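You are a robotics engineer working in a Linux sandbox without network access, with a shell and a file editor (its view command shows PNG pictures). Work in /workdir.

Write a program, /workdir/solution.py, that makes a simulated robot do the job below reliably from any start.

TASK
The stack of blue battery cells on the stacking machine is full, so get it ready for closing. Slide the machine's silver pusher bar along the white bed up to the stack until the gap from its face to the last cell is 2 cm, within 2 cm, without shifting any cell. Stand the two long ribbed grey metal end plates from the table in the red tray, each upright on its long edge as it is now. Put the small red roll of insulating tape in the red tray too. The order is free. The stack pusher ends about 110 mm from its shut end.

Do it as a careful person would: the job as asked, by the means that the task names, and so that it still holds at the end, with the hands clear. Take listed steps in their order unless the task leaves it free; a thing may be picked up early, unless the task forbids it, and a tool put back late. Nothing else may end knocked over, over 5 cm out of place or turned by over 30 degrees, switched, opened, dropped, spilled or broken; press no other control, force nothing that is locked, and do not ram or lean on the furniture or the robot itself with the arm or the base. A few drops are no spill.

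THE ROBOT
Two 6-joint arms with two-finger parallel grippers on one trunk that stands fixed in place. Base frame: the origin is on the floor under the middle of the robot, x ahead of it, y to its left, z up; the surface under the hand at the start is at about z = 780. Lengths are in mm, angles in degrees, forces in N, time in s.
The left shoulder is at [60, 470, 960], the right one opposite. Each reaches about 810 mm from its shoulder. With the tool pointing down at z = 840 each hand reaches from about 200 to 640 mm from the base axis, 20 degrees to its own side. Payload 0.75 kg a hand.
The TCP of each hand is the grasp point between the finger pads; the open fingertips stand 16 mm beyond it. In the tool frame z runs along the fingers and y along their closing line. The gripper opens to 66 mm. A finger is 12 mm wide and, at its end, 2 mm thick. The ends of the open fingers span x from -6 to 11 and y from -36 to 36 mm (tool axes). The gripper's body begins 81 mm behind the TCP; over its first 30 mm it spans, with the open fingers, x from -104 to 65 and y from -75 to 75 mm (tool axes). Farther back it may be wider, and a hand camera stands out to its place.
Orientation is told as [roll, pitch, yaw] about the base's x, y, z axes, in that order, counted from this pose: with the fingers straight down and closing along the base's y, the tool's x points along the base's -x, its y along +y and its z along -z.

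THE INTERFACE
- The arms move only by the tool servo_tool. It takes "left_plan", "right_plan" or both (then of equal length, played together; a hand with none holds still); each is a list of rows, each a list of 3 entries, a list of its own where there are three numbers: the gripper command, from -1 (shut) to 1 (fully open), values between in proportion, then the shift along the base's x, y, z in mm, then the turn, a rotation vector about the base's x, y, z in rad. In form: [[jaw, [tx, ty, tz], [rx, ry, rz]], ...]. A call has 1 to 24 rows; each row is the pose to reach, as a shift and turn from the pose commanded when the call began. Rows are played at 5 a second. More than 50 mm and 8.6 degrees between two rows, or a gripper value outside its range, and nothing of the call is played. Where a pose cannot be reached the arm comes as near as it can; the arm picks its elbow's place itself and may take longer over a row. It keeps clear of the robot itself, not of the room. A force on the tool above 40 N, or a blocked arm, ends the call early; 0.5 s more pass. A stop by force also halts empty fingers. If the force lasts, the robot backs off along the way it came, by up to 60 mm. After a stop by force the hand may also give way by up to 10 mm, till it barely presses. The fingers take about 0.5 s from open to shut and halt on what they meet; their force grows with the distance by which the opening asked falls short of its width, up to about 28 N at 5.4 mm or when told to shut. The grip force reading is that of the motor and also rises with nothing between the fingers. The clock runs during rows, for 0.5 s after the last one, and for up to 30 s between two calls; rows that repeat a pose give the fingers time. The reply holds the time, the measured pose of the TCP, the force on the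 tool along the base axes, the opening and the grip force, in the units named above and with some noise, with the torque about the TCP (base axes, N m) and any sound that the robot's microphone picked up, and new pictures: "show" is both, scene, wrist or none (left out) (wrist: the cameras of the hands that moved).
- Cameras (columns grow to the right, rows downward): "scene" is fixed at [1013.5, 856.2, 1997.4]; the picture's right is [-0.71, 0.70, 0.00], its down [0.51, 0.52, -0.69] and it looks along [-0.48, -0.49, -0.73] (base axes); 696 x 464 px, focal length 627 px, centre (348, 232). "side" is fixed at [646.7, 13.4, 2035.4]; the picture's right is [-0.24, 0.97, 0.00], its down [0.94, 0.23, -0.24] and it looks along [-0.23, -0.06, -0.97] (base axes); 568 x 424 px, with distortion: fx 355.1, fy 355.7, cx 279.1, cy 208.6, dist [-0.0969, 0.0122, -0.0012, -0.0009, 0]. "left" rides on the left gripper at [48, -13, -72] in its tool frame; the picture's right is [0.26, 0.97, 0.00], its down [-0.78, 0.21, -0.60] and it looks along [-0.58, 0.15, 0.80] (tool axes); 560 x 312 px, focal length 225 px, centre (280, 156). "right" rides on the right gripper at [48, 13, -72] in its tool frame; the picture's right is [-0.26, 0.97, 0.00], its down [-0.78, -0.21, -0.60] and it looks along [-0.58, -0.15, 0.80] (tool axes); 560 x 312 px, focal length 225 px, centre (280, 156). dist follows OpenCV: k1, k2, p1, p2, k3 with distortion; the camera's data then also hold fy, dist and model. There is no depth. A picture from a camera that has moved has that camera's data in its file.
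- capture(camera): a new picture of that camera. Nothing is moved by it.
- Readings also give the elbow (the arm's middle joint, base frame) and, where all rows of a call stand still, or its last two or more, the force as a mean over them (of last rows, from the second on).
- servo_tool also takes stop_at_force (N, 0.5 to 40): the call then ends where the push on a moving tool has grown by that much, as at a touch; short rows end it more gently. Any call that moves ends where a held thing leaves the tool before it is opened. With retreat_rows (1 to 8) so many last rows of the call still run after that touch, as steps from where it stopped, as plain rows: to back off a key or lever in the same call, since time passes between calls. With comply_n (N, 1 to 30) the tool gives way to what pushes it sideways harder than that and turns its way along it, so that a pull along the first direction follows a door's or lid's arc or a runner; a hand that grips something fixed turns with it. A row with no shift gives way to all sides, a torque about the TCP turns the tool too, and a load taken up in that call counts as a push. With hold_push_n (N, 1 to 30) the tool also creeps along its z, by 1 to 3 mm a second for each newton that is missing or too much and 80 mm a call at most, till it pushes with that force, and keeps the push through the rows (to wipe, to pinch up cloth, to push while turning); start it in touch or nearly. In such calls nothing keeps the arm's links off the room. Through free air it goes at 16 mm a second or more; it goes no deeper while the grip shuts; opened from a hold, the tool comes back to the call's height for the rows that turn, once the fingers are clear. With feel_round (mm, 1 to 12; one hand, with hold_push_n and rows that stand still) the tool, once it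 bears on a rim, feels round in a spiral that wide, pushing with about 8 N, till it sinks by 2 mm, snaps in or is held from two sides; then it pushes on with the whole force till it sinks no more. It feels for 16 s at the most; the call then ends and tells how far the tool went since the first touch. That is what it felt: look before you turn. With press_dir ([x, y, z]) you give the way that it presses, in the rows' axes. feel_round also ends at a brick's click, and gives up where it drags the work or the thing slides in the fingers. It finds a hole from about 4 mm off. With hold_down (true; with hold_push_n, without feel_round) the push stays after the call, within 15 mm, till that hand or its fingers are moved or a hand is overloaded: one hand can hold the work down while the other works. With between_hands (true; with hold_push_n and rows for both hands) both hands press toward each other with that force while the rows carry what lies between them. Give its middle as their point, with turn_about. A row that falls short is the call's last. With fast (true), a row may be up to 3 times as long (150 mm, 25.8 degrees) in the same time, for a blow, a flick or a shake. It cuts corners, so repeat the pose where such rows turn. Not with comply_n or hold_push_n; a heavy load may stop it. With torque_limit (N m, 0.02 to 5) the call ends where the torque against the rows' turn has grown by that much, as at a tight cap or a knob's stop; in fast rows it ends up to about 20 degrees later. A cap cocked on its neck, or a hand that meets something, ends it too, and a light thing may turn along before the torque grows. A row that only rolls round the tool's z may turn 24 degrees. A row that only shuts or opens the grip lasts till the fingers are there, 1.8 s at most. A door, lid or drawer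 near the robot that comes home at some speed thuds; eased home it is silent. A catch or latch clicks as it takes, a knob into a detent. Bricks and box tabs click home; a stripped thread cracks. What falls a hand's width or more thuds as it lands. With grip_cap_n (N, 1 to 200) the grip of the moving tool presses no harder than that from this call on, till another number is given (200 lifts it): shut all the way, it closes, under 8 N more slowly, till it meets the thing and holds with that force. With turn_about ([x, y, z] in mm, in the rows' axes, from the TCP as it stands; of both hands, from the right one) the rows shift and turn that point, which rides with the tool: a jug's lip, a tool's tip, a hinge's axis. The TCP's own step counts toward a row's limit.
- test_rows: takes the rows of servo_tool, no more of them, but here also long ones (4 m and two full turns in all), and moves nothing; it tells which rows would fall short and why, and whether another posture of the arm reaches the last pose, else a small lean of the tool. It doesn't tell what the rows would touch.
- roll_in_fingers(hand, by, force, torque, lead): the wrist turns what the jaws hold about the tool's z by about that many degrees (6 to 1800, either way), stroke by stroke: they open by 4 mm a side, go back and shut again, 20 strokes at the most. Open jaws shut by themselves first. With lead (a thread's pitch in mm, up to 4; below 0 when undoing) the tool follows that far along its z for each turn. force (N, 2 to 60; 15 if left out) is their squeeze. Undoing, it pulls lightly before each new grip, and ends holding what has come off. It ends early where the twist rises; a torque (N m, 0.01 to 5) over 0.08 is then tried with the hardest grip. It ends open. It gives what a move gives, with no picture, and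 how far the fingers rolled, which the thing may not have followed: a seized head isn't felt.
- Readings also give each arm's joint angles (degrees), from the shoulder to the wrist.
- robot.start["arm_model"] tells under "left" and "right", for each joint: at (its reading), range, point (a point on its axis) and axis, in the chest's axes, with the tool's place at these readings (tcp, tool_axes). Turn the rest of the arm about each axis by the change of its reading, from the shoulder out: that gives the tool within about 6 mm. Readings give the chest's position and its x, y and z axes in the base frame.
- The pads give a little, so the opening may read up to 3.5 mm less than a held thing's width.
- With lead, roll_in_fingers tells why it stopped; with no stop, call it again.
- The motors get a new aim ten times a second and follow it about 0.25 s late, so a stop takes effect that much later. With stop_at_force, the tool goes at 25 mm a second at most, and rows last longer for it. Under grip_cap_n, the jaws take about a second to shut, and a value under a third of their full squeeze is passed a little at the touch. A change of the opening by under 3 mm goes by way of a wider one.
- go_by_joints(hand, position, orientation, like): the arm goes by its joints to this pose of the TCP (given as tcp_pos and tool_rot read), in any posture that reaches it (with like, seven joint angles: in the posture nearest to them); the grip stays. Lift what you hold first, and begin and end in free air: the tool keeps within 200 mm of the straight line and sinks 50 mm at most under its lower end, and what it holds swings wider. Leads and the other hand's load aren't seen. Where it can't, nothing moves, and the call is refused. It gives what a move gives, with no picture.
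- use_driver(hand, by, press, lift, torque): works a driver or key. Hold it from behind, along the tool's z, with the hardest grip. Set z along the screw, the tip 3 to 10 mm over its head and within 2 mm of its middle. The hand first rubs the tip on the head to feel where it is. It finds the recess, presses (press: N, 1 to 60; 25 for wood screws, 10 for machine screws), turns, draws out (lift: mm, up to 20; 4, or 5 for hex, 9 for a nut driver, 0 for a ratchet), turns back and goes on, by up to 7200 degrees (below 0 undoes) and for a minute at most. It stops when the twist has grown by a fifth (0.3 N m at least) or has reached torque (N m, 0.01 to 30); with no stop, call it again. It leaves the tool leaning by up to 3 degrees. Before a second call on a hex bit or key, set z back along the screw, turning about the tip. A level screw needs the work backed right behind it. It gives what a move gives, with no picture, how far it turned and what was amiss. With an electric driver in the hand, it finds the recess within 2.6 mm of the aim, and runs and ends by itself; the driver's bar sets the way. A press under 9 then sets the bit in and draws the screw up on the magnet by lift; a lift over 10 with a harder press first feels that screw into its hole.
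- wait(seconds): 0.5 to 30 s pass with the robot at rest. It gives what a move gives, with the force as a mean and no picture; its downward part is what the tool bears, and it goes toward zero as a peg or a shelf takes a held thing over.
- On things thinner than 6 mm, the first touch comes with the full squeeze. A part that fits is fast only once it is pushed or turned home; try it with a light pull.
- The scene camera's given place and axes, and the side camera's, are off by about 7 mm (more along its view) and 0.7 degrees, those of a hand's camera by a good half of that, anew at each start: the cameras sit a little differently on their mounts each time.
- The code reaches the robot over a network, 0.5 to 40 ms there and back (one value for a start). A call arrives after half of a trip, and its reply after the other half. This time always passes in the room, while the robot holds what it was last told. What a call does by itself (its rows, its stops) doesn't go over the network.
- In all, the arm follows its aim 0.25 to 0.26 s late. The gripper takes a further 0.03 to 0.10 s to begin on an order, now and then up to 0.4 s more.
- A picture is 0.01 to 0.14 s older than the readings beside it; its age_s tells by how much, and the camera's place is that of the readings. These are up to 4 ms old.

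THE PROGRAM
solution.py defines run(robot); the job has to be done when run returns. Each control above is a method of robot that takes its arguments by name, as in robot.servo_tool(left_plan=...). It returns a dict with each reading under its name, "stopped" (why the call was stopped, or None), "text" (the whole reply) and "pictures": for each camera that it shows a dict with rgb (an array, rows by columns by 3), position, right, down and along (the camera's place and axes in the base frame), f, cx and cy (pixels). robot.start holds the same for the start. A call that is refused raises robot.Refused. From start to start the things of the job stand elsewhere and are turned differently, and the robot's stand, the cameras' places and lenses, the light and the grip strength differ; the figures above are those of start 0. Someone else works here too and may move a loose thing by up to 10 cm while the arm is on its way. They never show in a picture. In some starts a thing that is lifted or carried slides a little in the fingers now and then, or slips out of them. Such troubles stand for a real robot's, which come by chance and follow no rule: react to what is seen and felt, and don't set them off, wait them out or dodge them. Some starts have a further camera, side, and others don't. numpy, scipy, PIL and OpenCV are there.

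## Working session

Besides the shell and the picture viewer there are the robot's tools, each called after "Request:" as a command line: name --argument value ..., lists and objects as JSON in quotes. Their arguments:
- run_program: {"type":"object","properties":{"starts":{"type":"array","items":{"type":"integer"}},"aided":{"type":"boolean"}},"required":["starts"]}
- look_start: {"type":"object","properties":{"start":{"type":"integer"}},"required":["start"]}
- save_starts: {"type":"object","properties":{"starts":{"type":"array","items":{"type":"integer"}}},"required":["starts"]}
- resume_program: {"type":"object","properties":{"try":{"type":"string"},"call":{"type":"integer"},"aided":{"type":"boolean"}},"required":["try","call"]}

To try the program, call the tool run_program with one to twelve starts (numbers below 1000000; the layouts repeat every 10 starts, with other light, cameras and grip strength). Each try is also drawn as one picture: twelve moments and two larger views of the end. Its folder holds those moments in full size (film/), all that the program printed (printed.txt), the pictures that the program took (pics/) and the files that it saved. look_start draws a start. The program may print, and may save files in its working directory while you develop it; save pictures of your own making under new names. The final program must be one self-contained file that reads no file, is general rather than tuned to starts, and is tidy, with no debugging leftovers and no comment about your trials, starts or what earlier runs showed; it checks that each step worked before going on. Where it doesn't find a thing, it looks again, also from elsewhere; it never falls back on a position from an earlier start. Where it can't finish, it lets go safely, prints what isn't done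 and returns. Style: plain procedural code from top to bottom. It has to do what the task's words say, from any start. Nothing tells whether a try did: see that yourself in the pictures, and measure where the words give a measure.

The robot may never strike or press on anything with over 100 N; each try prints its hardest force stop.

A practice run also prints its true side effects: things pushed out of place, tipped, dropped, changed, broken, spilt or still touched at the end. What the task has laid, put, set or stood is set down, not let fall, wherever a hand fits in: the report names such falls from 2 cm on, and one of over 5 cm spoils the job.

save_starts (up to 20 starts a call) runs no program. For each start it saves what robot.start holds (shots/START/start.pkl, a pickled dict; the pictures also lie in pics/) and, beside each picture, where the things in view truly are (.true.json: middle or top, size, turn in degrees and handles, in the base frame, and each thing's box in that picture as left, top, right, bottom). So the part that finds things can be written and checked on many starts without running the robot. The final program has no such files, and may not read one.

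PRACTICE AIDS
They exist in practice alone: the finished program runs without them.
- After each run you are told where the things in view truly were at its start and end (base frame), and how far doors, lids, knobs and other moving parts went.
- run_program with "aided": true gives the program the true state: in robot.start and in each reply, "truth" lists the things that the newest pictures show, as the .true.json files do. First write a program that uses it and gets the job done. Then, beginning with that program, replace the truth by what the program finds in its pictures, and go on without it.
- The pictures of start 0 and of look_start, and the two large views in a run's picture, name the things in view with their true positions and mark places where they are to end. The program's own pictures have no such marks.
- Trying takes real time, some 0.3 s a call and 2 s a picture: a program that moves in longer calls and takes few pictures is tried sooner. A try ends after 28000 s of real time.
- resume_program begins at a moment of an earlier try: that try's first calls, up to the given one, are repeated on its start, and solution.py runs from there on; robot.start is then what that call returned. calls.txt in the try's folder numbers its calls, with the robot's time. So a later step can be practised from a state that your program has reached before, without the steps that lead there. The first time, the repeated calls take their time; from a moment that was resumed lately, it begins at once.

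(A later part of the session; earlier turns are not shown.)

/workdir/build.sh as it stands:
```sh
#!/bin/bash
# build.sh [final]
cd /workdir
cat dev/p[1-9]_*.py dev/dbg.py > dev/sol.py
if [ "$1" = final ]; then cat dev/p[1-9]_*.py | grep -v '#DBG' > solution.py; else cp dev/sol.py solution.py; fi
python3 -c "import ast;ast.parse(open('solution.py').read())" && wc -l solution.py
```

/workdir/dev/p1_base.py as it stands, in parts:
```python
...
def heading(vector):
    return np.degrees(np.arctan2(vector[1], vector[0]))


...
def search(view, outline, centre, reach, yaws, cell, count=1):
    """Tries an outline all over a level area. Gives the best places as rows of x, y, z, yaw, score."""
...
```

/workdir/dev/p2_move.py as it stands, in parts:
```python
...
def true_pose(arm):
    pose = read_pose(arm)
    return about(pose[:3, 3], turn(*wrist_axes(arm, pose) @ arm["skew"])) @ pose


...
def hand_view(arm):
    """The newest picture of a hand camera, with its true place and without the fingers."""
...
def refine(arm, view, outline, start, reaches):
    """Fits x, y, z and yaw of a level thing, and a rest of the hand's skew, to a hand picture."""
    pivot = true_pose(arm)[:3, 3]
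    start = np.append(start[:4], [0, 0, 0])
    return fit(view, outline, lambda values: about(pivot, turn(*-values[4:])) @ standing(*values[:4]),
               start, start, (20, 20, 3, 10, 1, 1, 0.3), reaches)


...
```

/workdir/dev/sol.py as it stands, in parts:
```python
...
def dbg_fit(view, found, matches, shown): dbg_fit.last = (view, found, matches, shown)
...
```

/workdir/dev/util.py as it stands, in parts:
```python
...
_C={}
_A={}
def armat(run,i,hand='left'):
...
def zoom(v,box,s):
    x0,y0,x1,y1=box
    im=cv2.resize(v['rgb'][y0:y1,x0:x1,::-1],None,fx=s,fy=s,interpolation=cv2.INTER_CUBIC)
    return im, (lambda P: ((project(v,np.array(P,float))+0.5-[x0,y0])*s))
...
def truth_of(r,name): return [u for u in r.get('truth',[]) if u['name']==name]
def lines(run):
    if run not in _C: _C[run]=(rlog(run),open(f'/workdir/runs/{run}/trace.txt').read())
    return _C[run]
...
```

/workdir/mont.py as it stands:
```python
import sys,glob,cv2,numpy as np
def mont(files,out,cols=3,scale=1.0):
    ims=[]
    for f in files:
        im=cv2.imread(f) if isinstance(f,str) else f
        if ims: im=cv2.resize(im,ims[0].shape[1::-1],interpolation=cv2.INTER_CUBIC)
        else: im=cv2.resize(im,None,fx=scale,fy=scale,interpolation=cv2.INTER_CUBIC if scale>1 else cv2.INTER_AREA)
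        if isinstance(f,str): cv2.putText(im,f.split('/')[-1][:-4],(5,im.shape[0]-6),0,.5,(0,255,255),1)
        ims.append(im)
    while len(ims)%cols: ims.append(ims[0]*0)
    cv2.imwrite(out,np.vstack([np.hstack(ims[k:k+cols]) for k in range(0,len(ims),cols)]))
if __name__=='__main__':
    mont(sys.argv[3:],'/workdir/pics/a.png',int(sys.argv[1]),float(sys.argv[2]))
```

```bash
cd /workdir; cat dev/p4_push.py dev/p5_run.py dev/dbg.py
```

```text
# ---------------------------------------------------------------- the pusher

def find_gap(arm, view):
    """The stack's pose and its gap to the pusher, if both show in a hand picture, else None."""
    eye, pivot = view["pose"][:3, 3], true_pose(arm)[:3, 3]
    ahead = np.array([950, eye[1], arm["table"] + BED_HEIGHT])
    shift, score = sweep(view, stack_outline, standing(*ahead),
                         box(range(-60, 61, 20), range(-240, 91, 3), range(-42, 43, 3)))
    start = np.append(ahead + shift, np.zeros(4))
    values, match, shown = fit(
        view, stack_outline, lambda each: about(pivot, turn(*-each[4:])) @ standing(*each[:4]),
        start, [*start[:2], ahead[2], 0, 0, 0, 0], [40, 40, 2, 0.5, 1.5, 1.5, 1.5], (4, 3, 2, 2))
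    trace("stack", shift, score, values, match, shown)  #DBG
    if score < 0.45 or match < 0.72:
        return None
    stack = standing(*values[:4])
    as_seen = about(pivot, turn(*-values[4:])) @ stack
    shift, score = sweep(view, pusher_outline, as_seen, box([0], range(0, 300, 2), range(-12, 13, 2)))
    shift, match, shown = fit(view, pusher_outline, lambda each: as_seen @ standing(*each),
                              shift, shift, [3, 10, 5], (3, 2))
    trace("pusher", shift, score, match, shown)  #DBG
    return (stack, shift[1]) if score > 0.72 and match > 0.45 and shown > 0.95 else None


def measure_gap(arm, world):
    """Looks into the machine, from one place along it after another, till the gap shows."""
    for y in (*world["gap_at"], 180, 240, 120, 300, 60, 360):
        poses = [tool_at([x, y, TABLE_Z + 315], 0, -20, -15) for x in range(540, 300, -20)]
        travel(arm, next((pose for pose in poses if reachable(arm, pose, 25)), poses[-1]))
        found = find_gap(arm, look(arm))
        if found is not None:
            return found
    raise Trouble("the gap between the pusher and the stack is not in view")


def swung(arm, pose, way):
    """The pose turned about the shoulder so far that it moves that way along y."""
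    x, y, _ = pose[:3, 3] - arm["shoulder"]
    angle = np.arcsin((y + way) / np.hypot(x, y)) - np.arctan2(y, x)
    return about(arm["shoulder"], turn(0, 0, np.degrees(angle))) @ pose


def push(arm, way):
    """Pushes along y by swinging the arm, which keeps the friction of its other joints out of it.

    The finger has to slide along the fin for that. Where it sticks, the arm stretches instead.
    """
    goal, sense = read_pose(arm)[1, 3] + way, np.sign(way)
    for _ in range(30):
        rest, ahead = (goal - read_pose(arm)[1, 3]) * sense, lead(arm) * sense
        if rest < 2:
            return
        if ahead[1] < 50:
            send(arm, swung(arm, arm["aim"], sense * np.clip(rest / 2, 3, 12)), 0.2)
        elif ahead[0] > 0:
            send(arm, standing(-5 * sense, 0, 0) @ arm["aim"], 0.2)
        else:
            break
    raise Trouble("the pusher does not slide")


def close_pusher(arm, world):
    """One stroke at sliding the pusher by its fin. Tells whether the gap was right already."""
    if arm["table"] is None:
        survey_tray(arm, world)
    stack, gap = measure_gap(arm, world)
    way = max(WANTED_GAP - gap, -LONGEST_STROKE)
    if abs(way) < 9:
        return True
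    end = standing(*apply(stack, PUSHER_FIN + [0, gap + way, 0]))
    start = tool_at(swung(arm, end, -way)[:3, 3], 0, -45, heading(stack[:, 0]))
    move(arm, standing(-15, 0, 70) @ start)
    if creep(arm, start, 20) > 8:
        raise Trouble("the fingers met something on the way down to the pusher")
    try:
        thickness = set_jaws(arm, 0, grip_cap_n=10)
        if not 2 < thickness < 10:
            raise Trouble("the pusher's fin is not between the fingers")
        set_jaws(arm, thickness + 2 * FIN_PLAY, grip_cap_n=200)
        world["gap_at"] = [stack[1, 3] + 15 + (gap + way) / 2]
        push(arm, way + FIN_PLAY * np.sign(way))
    finally:
        play(arm, swung(arm, arm["aim"], -lead(arm)[1]), 0.2)
        set_jaws(arm, min(FULL_OPENING, reading(arm, "opening") + 4))
        play(arm, standing(-15, 0, 80) @ arm["aim"], 0.3)
    return False


# ---------------------------------------------------------------- the job

def attempt(action, arm, *more):
    """Gives the action's result and None, or None and what went wrong."""
    try:
        return action(arm, *more), None
    except (Trouble, arm["robot"].Refused) as error:
        trace("TROUBLE", action.__name__, str(error))  #DBG
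        return None, str(error)


def run(robot):
    left, right = new_arm(robot, "left"), new_arm(robot, "right")
    world = {"scene_tray": None, "plate_side": None, "tape_set_down": False, "plate_lanes": [], "gap_at": []}
    calibrate_mount(left)
    calibrate_mount(right)
    for name, step, arm, tries in (("putting the tape in the tray", stow_tape, right, 7),
                                   ("standing the end plates in the tray", stow_plate, left, 12),
                                   ("sliding the pusher up to the stack", close_pusher, left, 9)):
        for _ in range(tries):
            done, trouble = attempt(step, arm, world)
            if done:
                break
            attempt(put_back, arm)
        else:
            print(f"Not done: {name} ({trouble or 'it could not be confirmed'}).")
        attempt(park, arm)


# ---- development wrapper
import pickle as _pk, traceback as _tb
np.set_printoptions(precision=1, suppress=True, linewidth=200)
_LOG, _TXT = [], []
def _f(a):
    if isinstance(a, (float, np.floating)): return '%.2f' % a
    if isinstance(a, np.ndarray): return '[' + ' '.join(('%.2f' if abs(x) < 1 else '%.1f') % x for x in a.ravel()) + ']'
    return str(a)
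def trace(*a): _TXT.append('   # ' + ' '.join(map(_f, a)))
def dbg_fit(view, found, matches, shown): dbg_fit.last = (view, found, matches, shown)
class _Robot:
    def __init__(s, r): s.r = r; s.start = r.start; s.Refused = r.Refused; s.keep('start', {}, r.start)
    def keep(s, name, k, r):
        q = dict(r); q['pictures'] = {c: dict(p, rgb=cv2.imencode('.png', p['rgb'])[1]) for c, p in (r.get('pictures') or {}).items()}
        _LOG.append((name, k, q))
    def __getattr__(s, name):
        def call(**k):
            r = getattr(s.r, name)(**k); s.keep(name, k, r)
            h = 'left' if 'left_plan' in k else 'right' if 'right_plan' in k else None
            t = f'{len(_LOG)-1} '
            if h:
                p = np.array(r[h + '_tcp_pos'])
                t += f"{h[0]} t{r['clock']:.0f} d{_f(np.array(k[h+'_plan'][-1][1]).round())} p{_f(p)} r{_f(np.array(r[h+'_tool_rot']))} F{np.round(r[h+'_wrist_force']).astype(int)} o{r[h+'_opening']}".replace('.00', '').replace('.0 ', ' ')
                if r.get('pictures'):
                    t += ' PIC'
                    tt = [u for u in r.get('truth', []) if u['name'] in ('ribbed end plate', 'insulating tape')]
                    if tt:
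                        u = min(tt, key=lambda u: np.linalg.norm(p - u['centre'])); t += f" TRUE {u['name'][-5:]} {u['centre']} {u['yaw']} {u['tilt']}"
                    t += ''.join(f" PUSH {u['now']}" for u in r.get('truth', []) if u['name'] == 'stack pusher' and p[0] > 390 and p[2] > 950)
                t += ' '.join(' !' + l for l in r['text'].split('\n') if not l.startswith(('left_', 'right_', 'chest', 'clock', 'left joints', 'right joints', 'stops so far')))
            else: t += name + ' ' + str(k)
            _TXT.append(t)
            return r
        return call
_run = run
def run(robot):
    try: _run(_Robot(robot))
    except Exception: _TXT.append(_tb.format_exc()); print(_TXT[-1][-600:])
    finally:
        _pk.dump(_LOG, open('log.pkl', 'wb')); open('trace.txt', 'w').write('\n'.join(_TXT) + '\n')
```

```bash
cd /workdir; ./build.sh final; cat dev/util.py; cat dev/t22.py; cat dev/t25.py; cat dev/brief.py; cat dev/ed.py; cat dev/x2.py
```

```text
1074 solution.py
import sys; sys.path[:0]=['/workdir','/workdir/dev']
from common import rlog
from mont import mont
import sol, numpy as np, cv2, re, glob
from sol import *
def arr(s): return np.array([float(x) for x in s.split()])
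_C={}
_A={}
def armat(run,i,hand='left'):
    L,T=lines(run)
    c=[k for k in before(T,'calibrate '+hand,hand[0])+(before(T,'tray [') if hand=='left' else []) if k<=i]
    key=(run,hand,max(c))
    if key not in _A:
        a=fresh(L,hand); seen=arr(re.findall(r'scene tray \[(.*?)\]',T)[0])
        for k in sorted(c)[::-1]:
            a['reply']=L[k]
            if a['mount'] is None: calibrate_mount(a)
            if calibrate_on_tray(a,seen): break
        _A[key]=a; sol._TXT.clear()
    return dict(_A[key],reply=L[i])
def zoom(v,box,s):
    x0,y0,x1,y1=box
    im=cv2.resize(v['rgb'][y0:y1,x0:x1,::-1],None,fx=s,fy=s,interpolation=cv2.INTER_CUBIC)
    return im, (lambda P: ((project(v,np.array(P,float))+0.5-[x0,y0])*s))
def seg(im,f,edges,col=(0,255,255)):
    for a,b in f(edges): cv2.line(im,tuple(a.round().astype(int).tolist()),tuple(b.round().astype(int).tolist()),col,1)
def truth_of(r,name): return [u for u in r.get('truth',[]) if u['name']==name]
def lines(run):
    if run not in _C: _C[run]=(rlog(run),open(f'/workdir/runs/{run}/trace.txt').read())
    return _C[run]
def before(T,tag,hand='l'):
    out=[];last=None
    for l in T.split('\n'):
        m=re.match(r'(\d+) %s .*PIC'%hand,l)
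        if m: last=int(m.group(1))
        if l.startswith('   # '+tag): out.append(last)
    return out
def fresh(L,hand='left'):
    class R: start=L[0]
    a=new_arm(R,hand); calibrate_mount(a); return a
from util import *
L,T=lines(sys.argv[1])
ims=[np.ascontiguousarray(L[int(i)]['pictures']['left']['rgb'][...,::-1]) for i in sys.argv[2:]]
mont(ims,'/workdir/pics/a.png',2,1.3)
from util import *
def show(run,a,b):
    L,T=lines(run); print(run); last=None
    for i in range(a,b):
        r=L[i]; P=truth_of(r,'ribbed end plate')
        s=' | '.join('%s %d t%d'%(np.array(u['centre']).astype(int),u['yaw'],u['tilt']) for u in P)
        if (P and s!=last) or r.get('stopped'): print(' ',i,np.round(r.get('left_tcp_pos',[0])),r.get('left_opening'),s,'STOP' if r.get('stopped') else '')
        if P: last=s
for a in sys.argv[1:]:
    run,i,j=a.split(':'); show(run,int(i),int(j))
import sys,glob,re
for g in sys.argv[1:]:
  for run in sorted(glob.glob('/workdir/runs/'+g)):
    T=open(run+'/trace.txt').read().split('\n'); o=[]; n=0; last=None; gaps=[]; true=None
    for l in T:
        m=re.match(r'(\d+) ',l)
        if m: n=m.group(1)
        if 'TROUBLE' in l and 'staged' not in l:
            t=re.sub(r'the \w+ arm was stopped: stopped in row \d+ \(\w+ hand\): ','',l.split('TROUBLE')[1]).split(';')[0][:100]
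            o.append('again' if t==last else f'\n   {n}:'+t); last=t
        elif 'passed its limit' in l: o.append(f'\n   {n}:FORCE')
        if '# pinch' in l or '# flank' in l: o.append(f'\n   {n}:'+l.strip(' #'))
        if 'PUSH' in l: true=l.split('PUSH')[1].split()[0]
        if '# pusher' in l and float(l.split()[-3])>0.72: gaps.append(f'{l.split()[3]}/{true}')
        if 'Error' in l: o.append(l)
    print(run.split('/')[-1],*gaps,*o)
import os; os.chdir('/workdir')
def sub(f,old,new,cnt=1):
    p=open(f).read(); assert p.count(old)>=1,(f,old); open(f,'w').write(p.replace(old,new) if cnt==0 else p.replace(old,new,cnt))
def between(f,a,b,new):
    p=open(f).read(); i=p.index(a); j=p.index(b,i) if b else len(p); open(f,'w').write(p[:i]+new+p[j:])
P1,P2,P3,P4,P5='dev/p1_base.py','dev/p2_move.py','dev/p3_job.py','dev/p4_push.py','dev/p5_run.py'

# practice harness: opens the jaws in mid-carry to stage a drop
_DROPS = {'left': 2, 'right': 0}
class _Dropper:
    def __init__(s, r):
        s.r = r; s.start = s.last = r.start; s.Refused = r.Refused; s.capture = r.capture; s.fallen = False
        s.rng = np.random.default_rng(int(abs(r.start['left_tcp_pos'][1]) * 10 + abs(r.start['left_tcp_pos'][0]) * 1000))
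    def servo_tool(s, **k):
        h = 'left' if 'left_plan' in k else 'right'; rows = k[h + '_plan']
        if _DROPS[h] and rows[0][0] == -1 and s.last[h + '_opening'] > 8 and np.hypot(*rows[-1][1][:2]) > 60 and len(rows) > 3 and not s.fallen:
            _DROPS[h] -= 1
            i = int(s.rng.integers(1, len(rows) // 3 if abs(rows[-1][2][2]) > 0.3 else len(rows) - 4)); rows = [list(r) for r in (rows + [rows[-1]] * 3)[:i + 2]]
            for r in rows[i:i + 2]: r[0] = 2 * (s.last[h + '_opening'] + 6) / 66 - 1
            if len(rows) > 24: rows = rows[1::2][:len(rows) - 24] + rows[2 * (len(rows) - 24):]
            s.r.servo_tool(**{h + '_plan': rows})
            s.last = s.r.servo_tool(**{h + '_plan': [[-1, [0, 0, 0], [0, 0, 0]]] * 3}, show='both')
            t = ' | '.join('%s %d t%d' % (np.array(u['centre']).astype(int), u['yaw'], u['tilt']) for u in s.last['truth'] if u['name'] == ('ribbed end plate' if h == 'left' else 'insulating tape'))
            trace('TROUBLE DROP', h, np.array(s.last[h + '_tcp_pos']).round(), t)
            s.fallen = any(u['tilt'] > 5 for u in s.last['truth'] if u['name'] == 'ribbed end plate')
            return dict(s.last, stopped='staged')
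        s.last = s.r.servo_tool(**k)
        return s.last
_run2 = run
def run(robot): _run2(_Dropper(robot))
```

```bash
cd /workdir; grep -n -B12 "has moved" runs/016_start504/trace.txt | cut -c1-220 | head -60; grep -c "plate has moved" runs/01[1567]*/trace.txt
```

```text
141-   # watch [415.1 119.5 797.3 172.6 0.96] [415.1 119.5 797.3 172.6 0.96]
142-   # tape [353.9 75.0 786.7 0.00 0.98] [354.5 75.0 786.4 0.00 -0.02 -0.02 -0.00] 1.00 1.00
143-   # stowed
144-89 l t90 d[-32 375 37.0] p[304.7 466.5 1091.4] r[-2.8 19.8 -90.6] F[12 -5  8] o66.0
145-90 l t90 d[0 0 0] p[304.1 468.1 1090.9] r[-2.6 19.9 -90.7] F[13 -6  8] o66.0 PIC TRUE plate [311.0, 429.0, 816.0] -7.0 0
146-   # plate? [384.0 398.0 782.7 274.0 0.91] [386.7 393.4 780.2 274.8 -0.56 -0.57 0.00] 0.99 1.00
147-   # plate? [312.0 432.0 782.7 262.0 0.88] [312.0 429.2 779.2 262.9 -0.50 -0.06 -0.00] 0.99 1.00
148-   # plate? [318.0 482.0 782.7 264.0 0.62] [318.1 482.2 781.4 262.8 -0.10 -0.04 0.00] 0.73 0.89
149-   # plate way (0, 0)
150-91 l t94 d[84 -78 -155.0] p[386.7 392.7 941.9] r[-1.2 0.10 -85.3] F[ 3 -1  7] o66.0
151-92 l t95 d[0 0 -45.0] p[387 392.4 897.1] r[-1.1 0 -85.4] F[3 1 6] o40.2
152-93 l t96 d[0 0 0] p[387 392.4 896.6] r[-1.1 0 -85.4] F[2 0 8] o40.2 PIC TRUE plate [383.0, 394.0, 816.0] 5.0 0
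153:   # TROUBLE stow_plate the end plate has moved
--
163-   # watch [415.1 119.5 797.3 172.6 0.96] [415.1 119.5 797.3 172.6 0.96]
164-   # tape [353.5 74.3 785.7 0.00 0.98] [354.1 74.3 785.5 0.00 -0.03 -0.05 -0.00] 1.00 1.00
165-   # stowed
166-100 l t106 d[-13 373 45.0] p[303.2 465.1 1090.8] r[-2.5 20.1 -90.5] F[12 -5  8] o66.0
167-101 l t106 d[0 0 0] p[303 465.7 1090.4] r[-2.6 20.1 -90.5] F[12 -6  8] o66.0 PIC TRUE plate [311.0, 429.0, 816.0] -7.0 0
168-   # plate? [384.0 396.0 781.7 274.0 0.94] [386.4 392.9 779.6 274.7 -0.34 -0.49 -0.00] 1.00 1.00
169-   # plate? [312.0 430.0 781.7 262.0 0.89] [312.1 428.9 779.2 262.8 -0.33 -0.09 -0.00] 0.99 1.00
170-   # plate? [318.0 482.0 781.7 264.0 0.64] [318.2 481.5 781.5 262.9 -0.04 -0.05 0.00] 0.75 0.88
171-   # plate way (0, 0)
172-102 l t110 d[84 -78 -156.0] p[383 392.5 942.4] r[-1.3 0.40 -85.6] F[ 1 -1  6] o66.0
173-103 l t111 d[0 0 -45.0] p[385.3 391 897.1] r[-1 0.10 -85.6] F[ 4 -1  7] o40.1
174-104 l t112 d[0 0 0] p[385 390.9 896.1] r[-1 0.10 -85.6] F[ 2 -1  7] o40.1 PIC TRUE plate [383.0, 394.0, 816.0] 5.0 0
175:   # TROUBLE stow_plate the end plate has moved
--
185-   # watch [415.1 119.5 797.3 172.6 0.96] [415.1 119.5 797.3 172.6 0.96]
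186-   # tape [353.2 74.3 785.5 0.00 0.98] [353.8 74.1 785.2 0.01 -0.03 -0.04 -0.00] 1.00 1.00
187-   # stowed
188-111 l t121 d[-13 373 45.0] p[302.2 465.9 1092.4] r[-2.5 20 -90.4] F[11 -5  9] o66.0
189-112 l t122 d[0 0 0] p[301.9 466.9 1092.0] r[-2.4 20.2 -90.5] F[12 -5  8] o66.0 PIC TRUE plate [311.0, 429.0, 816.0] -7.0 0
190-   # plate? [384.0 396.0 781.5 274.0 0.93] [386.3 392.7 779.6 274.7 -0.46 -0.46 -0.00] 0.99 1.00
191-   # plate? [312.0 432.0 781.5 262.0 0.87] [312.2 429.2 779.0 262.9 -0.32 -0.11 -0.00] 0.99 1.00
192-   # plate? [318.0 482.0 781.5 264.0 0.63] [318.0 481.5 781.4 262.9 -0.10 -0.03 0.00] 0.76 0.89
193-   # plate way (0, 0)
194-113 l t125 d[84 -78 -156.0] p[384.4 391 940.7] r[-1 0.20 -85.3] F[ 2 -2  7] o66.0
195-114 l t126 d[0 0 -45.0] p[386.5 390.3 894.9] r[-1.1 0.20 -85.4] F[2 0 6] o40.1
196-115 l t127 d[0 0 0] p[386.4 390.6 894.3] r[-1.1 0.20 -85.4] F[3 0 7] o40.1 PIC TRUE plate [383.0, 394.0, 816.0] 5.0 0
197:   # TROUBLE stow_plate the end plate has moved
runs/011_start100/trace.txt:0
runs/011_start101/trace.txt:0
runs/011_start102/trace.txt:0
runs/011_start103/trace.txt:0
runs/011_start104/trace.txt:0
runs/011_start105/trace.txt:0
runs/011_start106/trace.txt:0
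runs/011_start107/trace.txt:0
runs/011_start108/trace.txt:0
runs/011_start109/trace.txt:0
runs/011_start112/trace.txt:0
runs/011_start118/trace.txt:0
runs/015_start103/trace.txt:0
runs/015_start310/trace.txt:0
runs/015_start321/trace.txt:1
runs/015_start332/trace.txt:0
runs/015_start343/trace.txt:0
runs/015_start354/trace.txt:0
runs/015_start365/trace.txt:0
runs/015_start376/trace.txt:0
runs/015_start387/trace.txt:0
runs/015_start398/trace.txt:0
runs/015_start409/trace.txt:0
runs/015_start413/trace.txt:0
runs/016_start500/trace.txt:0
runs/016_start501/trace.txt:0
runs/016_start502/trace.txt:7
runs/016_start503/trace.txt:0
runs/016_start504/trace.txt:3
runs/016_start506/trace.txt:0
runs/016_start508/trace.txt:0
runs/016_start509/trace.txt:0
runs/017_start500/trace.txt:0
runs/017_start502/trace.txt:1
runs/017_start503/trace.txt:0
runs/017_start504/trace.txt:1
runs/017_start506/trace.txt:0
```

```bash
cd /workdir; ./build.sh >/dev/null; ./build.sh final; cd dev; cat > t30.py <<'E'
from util import *
import functools
ims=[]
for run,i,near,yaw in (('016_start504',93,[386.7,393.4,780],274.8),('016_start504',104,[386.4,392.9,780],274.7)):
    a=armat(run,i); v=hand_view(a)
    F=search(v,plate_outline,[*near[:2],a['table']],16,yaw+np.arange(-6,7),2,3)
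    print(run,i,a['skew'],a['table']); print(F)
    for f in F:
        print(refine(a,v,plate_outline,f,(3,2,2)))
    val=refine(a,v,plate_outline,F[0],(3,2,2))
    view,found,matches,shown=dbg_fit.last
    im,f=zoom(v,(0,0,560,312),1.6)
    m=np.isnan(v['channels']['light']); m=cv2.resize(m.astype(np.uint8),im.shape[1::-1])>0
    im[m]=(im[m]*0.6+np.array([60,0,0])).astype(np.uint8)
    for p,mt,s in zip(found,matches,shown):
        if s: cv2.circle(im,tuple(((p+.5)*1.6).round().astype(int).tolist()),2,(0,255,0) if mt else (0,0,255),-1)
    ims.append(im)
mont(ims,'/workdir/pics/a.png',1,1)
E
python3 t30.py
```

```text
1074 solution.py
016_start504 93 [ 0.3 -0.9 -0.2] 782.5516688104001
[[384.7 397.4 782.6 272.8   0.5]
 [382.7 383.4 782.6 273.8   0.3]
 [376.7 409.4 782.6 276.8   0.2]]
(array([384.7, 395.5, 781.5, 273.1,  -0.6,  -0.1,  -0. ]), np.float64(0.5555555555555556), np.float64(0.6338028169014085))
(array([383.4, 383. , 781.7, 274.5,  -0.5,  -0. ,  -0. ]), np.float64(0.49473684210526314), np.float64(0.6690140845070423))
(array([377.8, 408.5, 782.9, 277. ,   0.3,  -0. ,  -0. ]), np.float64(0.4177215189873418), np.float64(0.5563380281690141))
016_start504 104 [ 0.4 -1.  -0.2] 781.8662385434494
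[[384.4 396.9 781.9 273.7   0.6]
 [384.4 380.9 781.9 273.7   0.3]
 [370.4 394.9 781.9 280.7   0.2]]
(array([385.4, 395.2, 780.3, 273.3,  -0.1,  -0.1,   0. ]), np.float64(0.6263736263736264), np.float64(0.6408450704225352))
(array([383.8, 379.4, 781.1, 274.4,  -0.6,  -0. ,  -0. ]), np.float64(0.49473684210526314), np.float64(0.6690140845070423))
(array([375.2, 394.7, 781.8, 278.1,  -0.7,   0.1,   0. ]), np.float64(0.5168539325842697), np.float64(0.6267605633802817))
```

View /workdir/pics/a.png

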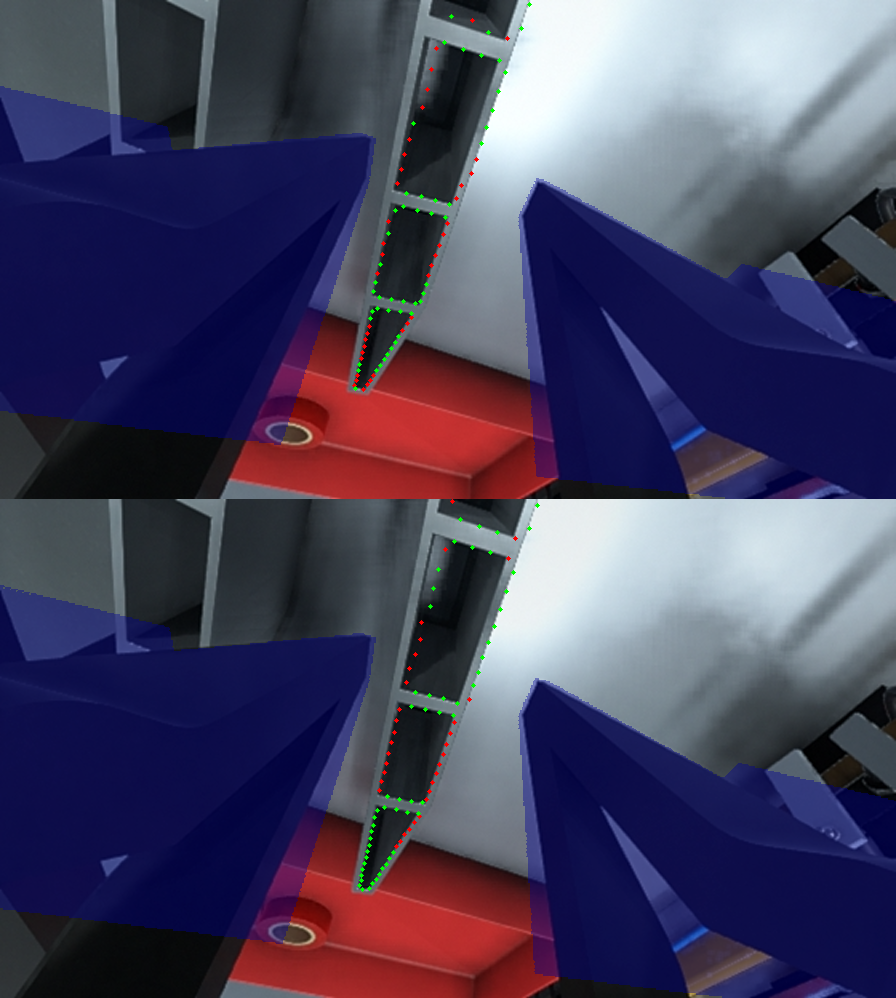

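```bash
cd /workdir/dev; cat > t31.py <<'E'
from util import *
import os,time
res=[]
for run in sorted(glob.glob('/workdir/runs/'+sys.argv[1])):
    run=os.path.basename(run); L,T=lines(run); rows=T.split('\n'); st=False
    for l in rows:
        if '# plate way' in l: st=True
        m=re.match(r'(\d+) l .*PIC',l)
        if m and st:
            st=False; i=int(m.group(1))
            if L[i]['left_opening']>50: continue
            a=armat(run,i); v=hand_view(a); tp=true_pose(a)
            P=truth_of(L[i],'ribbed end plate')
            if not P: continue
            u=min(P,key=lambda u:np.linalg.norm(tp[:2,3]-u['centre'][:2]))
            if u['tilt']>3 or np.linalg.norm(tp[:2,3]-u['centre'][:2])>16: continue
            out=[]
            for cell,reaches in ((2,(3,2,2)),(1,(3,2,2)),(1,(5,3,2))):
                yaws=(heading(tp[:,0])+np.add.outer((0,180),np.arange(-6,7))).ravel()
                F=search(v,plate_outline,[*tp[:2,3],u['centre'][2]-36-780+a['table']],16,yaws,cell,4)
                R=[refine(a,v,plate_outline,f,reaches) for f in F]
                R.sort(key=lambda r:-r[1])
                out.append('%.2f/%.2f (%.1f %.1f)'%(R[0][1],R[1][1],*(R[0][0][:2]-u['centre'][:2])))
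            print(run,i,*out,flush=True)
    import util; util._C.clear(); util._A.clear()
E
(python3 t31.py '01[15]*' > /tmp/o1 &  python3 t31.py '01[67]*' > /tmp/o2; wait); cat /tmp/o1 /tmp/o2
```

```text
011_start100 82 0.96/0.66 (-0.5 -2.4) 0.97/0.50 (-0.5 -2.4) 0.96/0.50 (-0.5 -2.4)
011_start100 140 0.93/0.55 (-1.0 -2.6) 0.97/0.51 (-0.8 -3.1) 0.97/0.54 (-0.7 -3.2)
011_start101 57 0.97/0.76 (-0.2 -0.5) 0.97/0.51 (-0.2 -0.4) 0.98/0.51 (-0.2 -0.5)
011_start101 115 0.97/0.27 (-0.7 -0.4) 0.97/0.57 (-0.7 -0.4) 0.97/0.58 (-0.6 -0.4)
011_start102 63 0.94/0.62 (0.8 -1.1) 0.94/0.52 (0.8 -1.1) 0.96/0.52 (0.8 -1.0)
011_start102 122 0.97/0.34 (0.8 -0.9) 0.97/0.63 (0.8 -1.0) 0.97/0.61 (0.8 -0.9)
011_start103 41 0.92/0.57 (1.1 -3.6) 0.92/0.55 (1.1 -3.6) 0.92/0.55 (1.1 -3.6)
011_start103 95 0.97/0.53 (-0.5 -4.4) 0.97/0.57 (-0.5 -4.4) 0.97/0.57 (-0.5 -4.4)
011_start104 68 0.94/0.31 (-0.8 0.1) 0.96/0.56 (-0.8 -0.0) 0.96/0.56 (-0.7 -0.2)
011_start104 123 0.97/0.54 (-1.7 -0.6) 0.98/0.54 (-1.7 -0.5) 0.97/0.64 (-1.7 -0.6)
011_start105 64 0.97/0.57 (-0.4 0.4) 0.97/0.59 (-0.4 0.4) 0.97/0.60 (-0.3 0.4)
011_start105 122 0.97/0.57 (0.2 1.5) 0.96/0.56 (0.1 1.4) 0.96/0.58 (0.1 1.4)
011_start106 64 0.97/0.63 (-0.4 -3.0) 0.97/0.49 (-0.4 -2.9) 0.97/0.65 (-0.4 -2.9)
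011_start106 126 0.96/0.86 (-0.4 -4.8) 0.96/0.61 (-0.4 -4.7) 0.96/0.61 (-0.4 -4.7)
011_start107 66 0.98/0.61 (0.8 -0.2) 0.98/0.58 (0.8 -0.1) 0.98/0.57 (0.8 -0.2)
011_start107 127 0.97/0.59 (1.2 0.4) 0.97/0.58 (1.2 0.4) 0.97/0.58 (1.2 0.4)
011_start108 85 0.95/0.60 (1.8 -0.7) 0.95/0.70 (1.8 -0.7) 0.96/0.57 (1.7 -0.7)
011_start108 146 0.96/0.59 (1.5 0.4) 0.94/0.60 (1.5 0.3) 0.95/0.67 (1.5 0.5)
011_start109 65 0.96/0.57 (0.4 -2.6) 0.98/0.67 (0.4 -2.6) 0.98/0.66 (0.3 -2.7)
011_start109 124 0.96/0.56 (0.4 -2.7) 0.96/0.53 (0.4 -2.6) 0.96/0.54 (0.5 -2.8)
011_start112 64 0.95/0.58 (0.1 -0.1) 0.95/0.51 (0.1 -0.1) 0.94/0.52 (0.1 -0.2)
011_start112 130 0.98/0.59 (0.1 -0.3) 0.97/0.59 (0.1 -0.3) 0.97/0.65 (0.1 -0.3)
011_start118 66 0.90/0.57 (1.5 0.3) 0.91/0.57 (1.5 0.3) 0.91/0.58 (1.5 0.3)
011_start118 124 0.97/0.41 (2.4 1.4) 0.95/0.54 (2.3 1.6) 0.96/0.65 (2.3 1.5)
015_start103 64 0.93/0.56 (1.2 -3.7) 0.93/0.57 (1.2 -3.6) 0.92/0.56 (1.2 -3.7)
015_start103 119 0.97/0.74 (-0.5 -4.3) 0.96/0.52 (-0.5 -4.4) 0.97/0.52 (-0.5 -4.2)
015_start310 65 0.96/0.52 (-0.8 -1.8) 0.93/0.51 (-0.8 -1.8) 0.97/0.50 (-0.7 -2.0)
015_start310 119 0.97/0.64 (-0.4 -2.8) 0.96/0.50 (-0.4 -2.8) 0.97/0.51 (-0.4 -2.8)
015_start321 61 0.97/0.28 (-0.9 -1.2) 0.96/0.54 (-0.9 -1.1) 0.97/0.54 (-0.8 -1.2)
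015_start321 121 0.96/0.57 (-0.9 -1.1) 0.96/0.52 (-1.0 -1.0) 0.92/0.54 (-0.9 -1.0)
015_start321 132 0.96/0.47 (-1.1 -1.5) 0.96/0.52 (-1.2 -1.5) 0.96/0.51 (-1.2 -1.6)
015_start332 60 0.94/0.70 (-1.0 -1.7) 0.94/0.56 (-1.0 -1.7) 0.95/0.54 (-1.0 -1.7)
015_start332 122 0.96/0.55 (-0.8 -1.8) 0.96/0.55 (-0.8 -1.8) 0.98/0.54 (-0.8 -1.8)
015_start332 149 0.98/0.52 (-0.8 -1.6) 0.98/0.52 (-0.8 -1.5) 0.98/0.51 (-0.8 -1.6)
015_start332 218 0.98/0.65 (-1.2 -1.3) 0.96/0.65 (-1.2 -1.2) 0.98/0.67 (-1.2 -1.2)
015_start343 59 0.92/0.59 (0.5 -3.7) 0.92/0.55 (0.5 -3.7) 0.92/0.58 (0.5 -3.8)
015_start343 119 0.97/0.61 (-1.2 -4.3) 0.97/0.51 (-1.2 -4.3) 0.97/0.52 (-1.2 -4.3)
015_start354 70 0.97/0.43 (0.2 -0.1) 0.97/0.53 (0.1 0.0) 0.98/0.51 (0.2 -0.1)
015_start354 126 0.97/0.54 (-0.4 0.3) 0.97/0.53 (-0.4 0.3) 0.97/0.53 (-0.4 0.2)
015_start365 60 0.97/0.60 (0.5 -0.3) 0.97/0.58 (0.5 -0.3) 0.97/0.58 (0.5 -0.3)
015_start365 121 0.97/0.55 (0.5 0.5) 0.97/0.61 (0.5 0.4) 0.97/0.61 (0.5 0.5)
015_start376 73 0.98/0.29 (-1.6 -1.7) 0.98/0.59 (-1.5 -1.7) 0.98/0.61 (-1.5 -1.8)
015_start376 131 0.95/0.33 (-1.1 -3.2) 0.96/0.54 (-1.1 -3.2) 0.95/0.58 (-1.0 -3.2)
015_start387 64 0.96/0.66 (2.1 0.4) 0.96/0.67 (2.1 0.4) 0.96/0.62 (2.1 0.4)
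015_start387 126 0.95/0.56 (2.6 0.8) 0.95/0.56 (2.6 0.8) 0.95/0.56 (2.5 0.7)
015_start398 66 0.97/0.61 (1.9 -1.1) 0.97/0.62 (1.9 -1.1) 0.97/0.62 (1.9 -1.1)
015_start398 91 0.96/0.62 (2.3 -1.3) 0.96/0.66 (2.3 -1.3) 0.96/0.67 (2.2 -1.3)
015_start398 148 0.95/0.62 (2.2 0.2) 0.96/0.70 (2.1 0.3) 0.96/0.70 (2.1 0.3)
015_start409 65 0.97/0.32 (-1.5 -2.0) 0.96/0.59 (-1.5 -2.1) 0.97/0.59 (-1.5 -2.1)
015_start409 95 0.97/0.63 (-1.0 1.6) 0.97/0.59 (-1.0 1.5) 0.97/0.59 (-1.0 1.5)
015_start409 157 0.94/0.62 (-1.4 -1.9) 0.94/0.62 (-1.4 -1.9) 0.96/0.61 (-1.4 -1.9)
015_start413 66 0.91/0.58 (1.0 -3.7) 0.91/0.57 (1.0 -3.7) 0.89/0.57 (1.0 -3.7)
015_start413 92 0.91/0.56 (0.5 -3.6) 0.91/0.56 (0.5 -3.6) 0.91/0.55 (0.5 -3.5)
015_start413 151 0.97/0.37 (-0.9 -4.6) 0.97/0.65 (-0.9 -4.6) 0.97/0.61 (-0.8 -4.6)
016_start500 91 0.89/0.32 (-1.4 -2.8) 0.89/0.57 (-1.4 -2.8) 0.93/0.56 (-1.3 -3.1)
016_start500 134 0.92/0.53 (-2.1 -3.9) 0.92/0.53 (-2.0 -3.9) 0.92/0.54 (-2.1 -3.9)
016_start501 170 0.97/0.51 (-0.8 -0.8) 0.97/0.52 (-0.8 -0.8) 0.97/0.52 (-0.8 -0.8)
016_start501 208 0.98/0.46 (-1.3 -0.4) 0.97/0.44 (-1.3 -0.3) 0.97/0.45 (-1.3 -0.4)
016_start502 92 0.93/0.58 (-0.8 -1.6) 0.93/0.51 (-0.8 -1.6) 0.92/0.52 (-0.7 -1.5)
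016_start502 134 0.97/0.57 (-0.9 -1.8) 0.96/0.87 (-0.9 -1.8) 0.96/0.65 (-0.8 -1.8)
016_start503 95 0.93/0.58 (1.3 -3.4) 0.92/0.55 (1.3 -3.5) 0.94/0.55 (1.2 -3.4)
016_start503 121 0.89/0.60 (1.5 -3.0) 0.89/0.55 (1.5 -2.9) 0.88/0.55 (1.5 -3.0)
016_start503 146 0.92/0.60 (1.4 -2.6) 0.93/0.60 (1.4 -2.6) 0.93/0.57 (1.4 -2.6)
016_start503 184 0.98/0.51 (0.5 -4.3) 0.98/0.51 (0.5 -4.3) 0.95/0.52 (0.5 -4.4)
016_start503 222 0.97/0.57 (-0.1 -5.1) 0.97/0.61 (-0.1 -5.1) 0.97/0.61 (-0.1 -5.1)
016_start503 263 0.98/0.66 (0.2 -5.9) 0.97/0.54 (0.2 -5.9) 0.98/0.56 (0.2 -5.9)
016_start504 93 0.91/0.29 (-0.4 1.0) 0.91/0.49 (-0.5 1.2) 0.89/0.48 (-0.4 0.9)
016_start504 104 0.93/0.55 (-0.3 1.0) 0.92/0.49 (-0.4 1.0) 0.92/0.49 (-0.4 1.0)
016_start504 115 0.52/0.51 (1.7 1.4) 0.91/0.49 (-0.5 1.1) 0.89/0.49 (-0.5 1.0)
016_start504 126 0.90/0.56 (-0.4 1.0) 0.90/0.53 (-0.6 1.6) 0.91/0.54 (-0.4 1.0)
016_start504 169 0.93/0.59 (-0.6 0.2) 0.90/0.51 (-0.7 0.7) 0.91/0.58 (-0.6 0.5)
016_start504 206 0.91/0.29 (-0.3 1.3) 0.90/0.49 (-0.3 1.3) 0.91/0.47 (-0.3 1.3)
016_start506 176 0.96/0.61 (-1.5 -2.3) 0.96/0.59 (-1.5 -2.3) 0.96/0.56 (-1.5 -2.4)
016_start506 215 0.98/0.51 (-1.4 -4.4) 0.97/0.57 (-1.5 -4.4) 0.97/0.59 (-1.5 -4.5)
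016_start508 164 0.96/0.61 (1.4 -0.6) 0.97/0.59 (1.4 -0.6) 0.97/0.63 (1.4 -0.6)
016_start508 206 0.97/0.65 (2.4 0.7) 0.93/0.56 (2.3 0.7) 0.96/0.56 (2.4 0.7)
016_start509 97 0.97/0.57 (-1.6 -1.8) 0.97/0.58 (-1.6 -1.8) 0.97/0.58 (-1.5 -1.8)
016_start509 138 0.93/0.58 (-1.2 -2.4) 0.93/0.59 (-1.2 -2.3) 0.93/0.59 (-1.2 -2.4)
016_start509 181 0.90/0.58 (-2.2 -1.3) 0.95/0.58 (-2.1 -2.0) 0.94/0.58 (-2.1 -1.9)
017_start500 65 0.94/0.62 (-1.7 -2.2) 0.96/0.64 (-1.7 -2.3) 0.96/0.86 (-1.6 -2.5)
017_start500 97 0.95/0.56 (-2.3 -2.5) 0.96/0.52 (-2.3 -2.5) 0.97/0.51 (-2.3 -2.6)
017_start500 142 0.97/0.60 (-1.2 -3.4) 0.97/0.55 (-1.2 -3.4) 0.97/0.55 (-1.2 -3.6)
017_start500 545 0.93/0.57 (-0.6 -2.1) 0.95/0.65 (-0.5 -2.1) 0.96/0.63 (-0.5 -2.1)
017_start502 67 0.96/0.57 (-1.0 -1.4) 0.96/0.57 (-1.0 -1.3) 0.95/0.57 (-1.1 -1.4)
017_start502 98 0.95/0.56 (-1.6 -1.4) 0.95/0.59 (-1.6 -1.4) 0.96/0.62 (-1.6 -1.4)
017_start502 109 0.96/0.51 (-1.4 -1.4) 0.96/0.54 (-1.4 -1.4) 0.97/0.53 (-1.4 -1.5)
017_start502 207 0.98/0.56 (-0.9 -1.3) 0.98/0.49 (-0.9 -1.5) 0.98/0.53 (-0.9 -1.5)
017_start503 74 0.92/0.59 (1.2 -3.3) 0.92/0.58 (1.2 -3.3) 0.93/0.60 (1.2 -3.3)
017_start504 85 0.73/0.50 (-0.4 -1.5) 0.91/0.51 (-0.6 1.0) 0.94/0.49 (-0.5 0.9)
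017_start504 96 0.92/0.61 (-0.5 1.0) 0.92/0.49 (-0.4 1.0) 0.95/0.49 (-0.4 1.0)
017_start504 128 0.60/0.40 (1.7 1.7) 0.87/0.48 (-0.9 1.6) 0.89/0.49 (-0.9 1.6)
017_start504 174 0.92/0.57 (-0.7 0.6) 0.96/0.57 (-0.7 0.1) 0.96/0.58 (-0.7 0.1)
017_start506 68 0.97/0.34 (-1.3 -2.3) 0.96/0.66 (-1.3 -2.2) 0.96/0.60 (-1.3 -2.3)
017_start506 108 0.93/0.70 (-1.7 -4.0) 0.93/0.54 (-1.7 -4.1) 0.96/0.92 (-1.6 -4.2)
```

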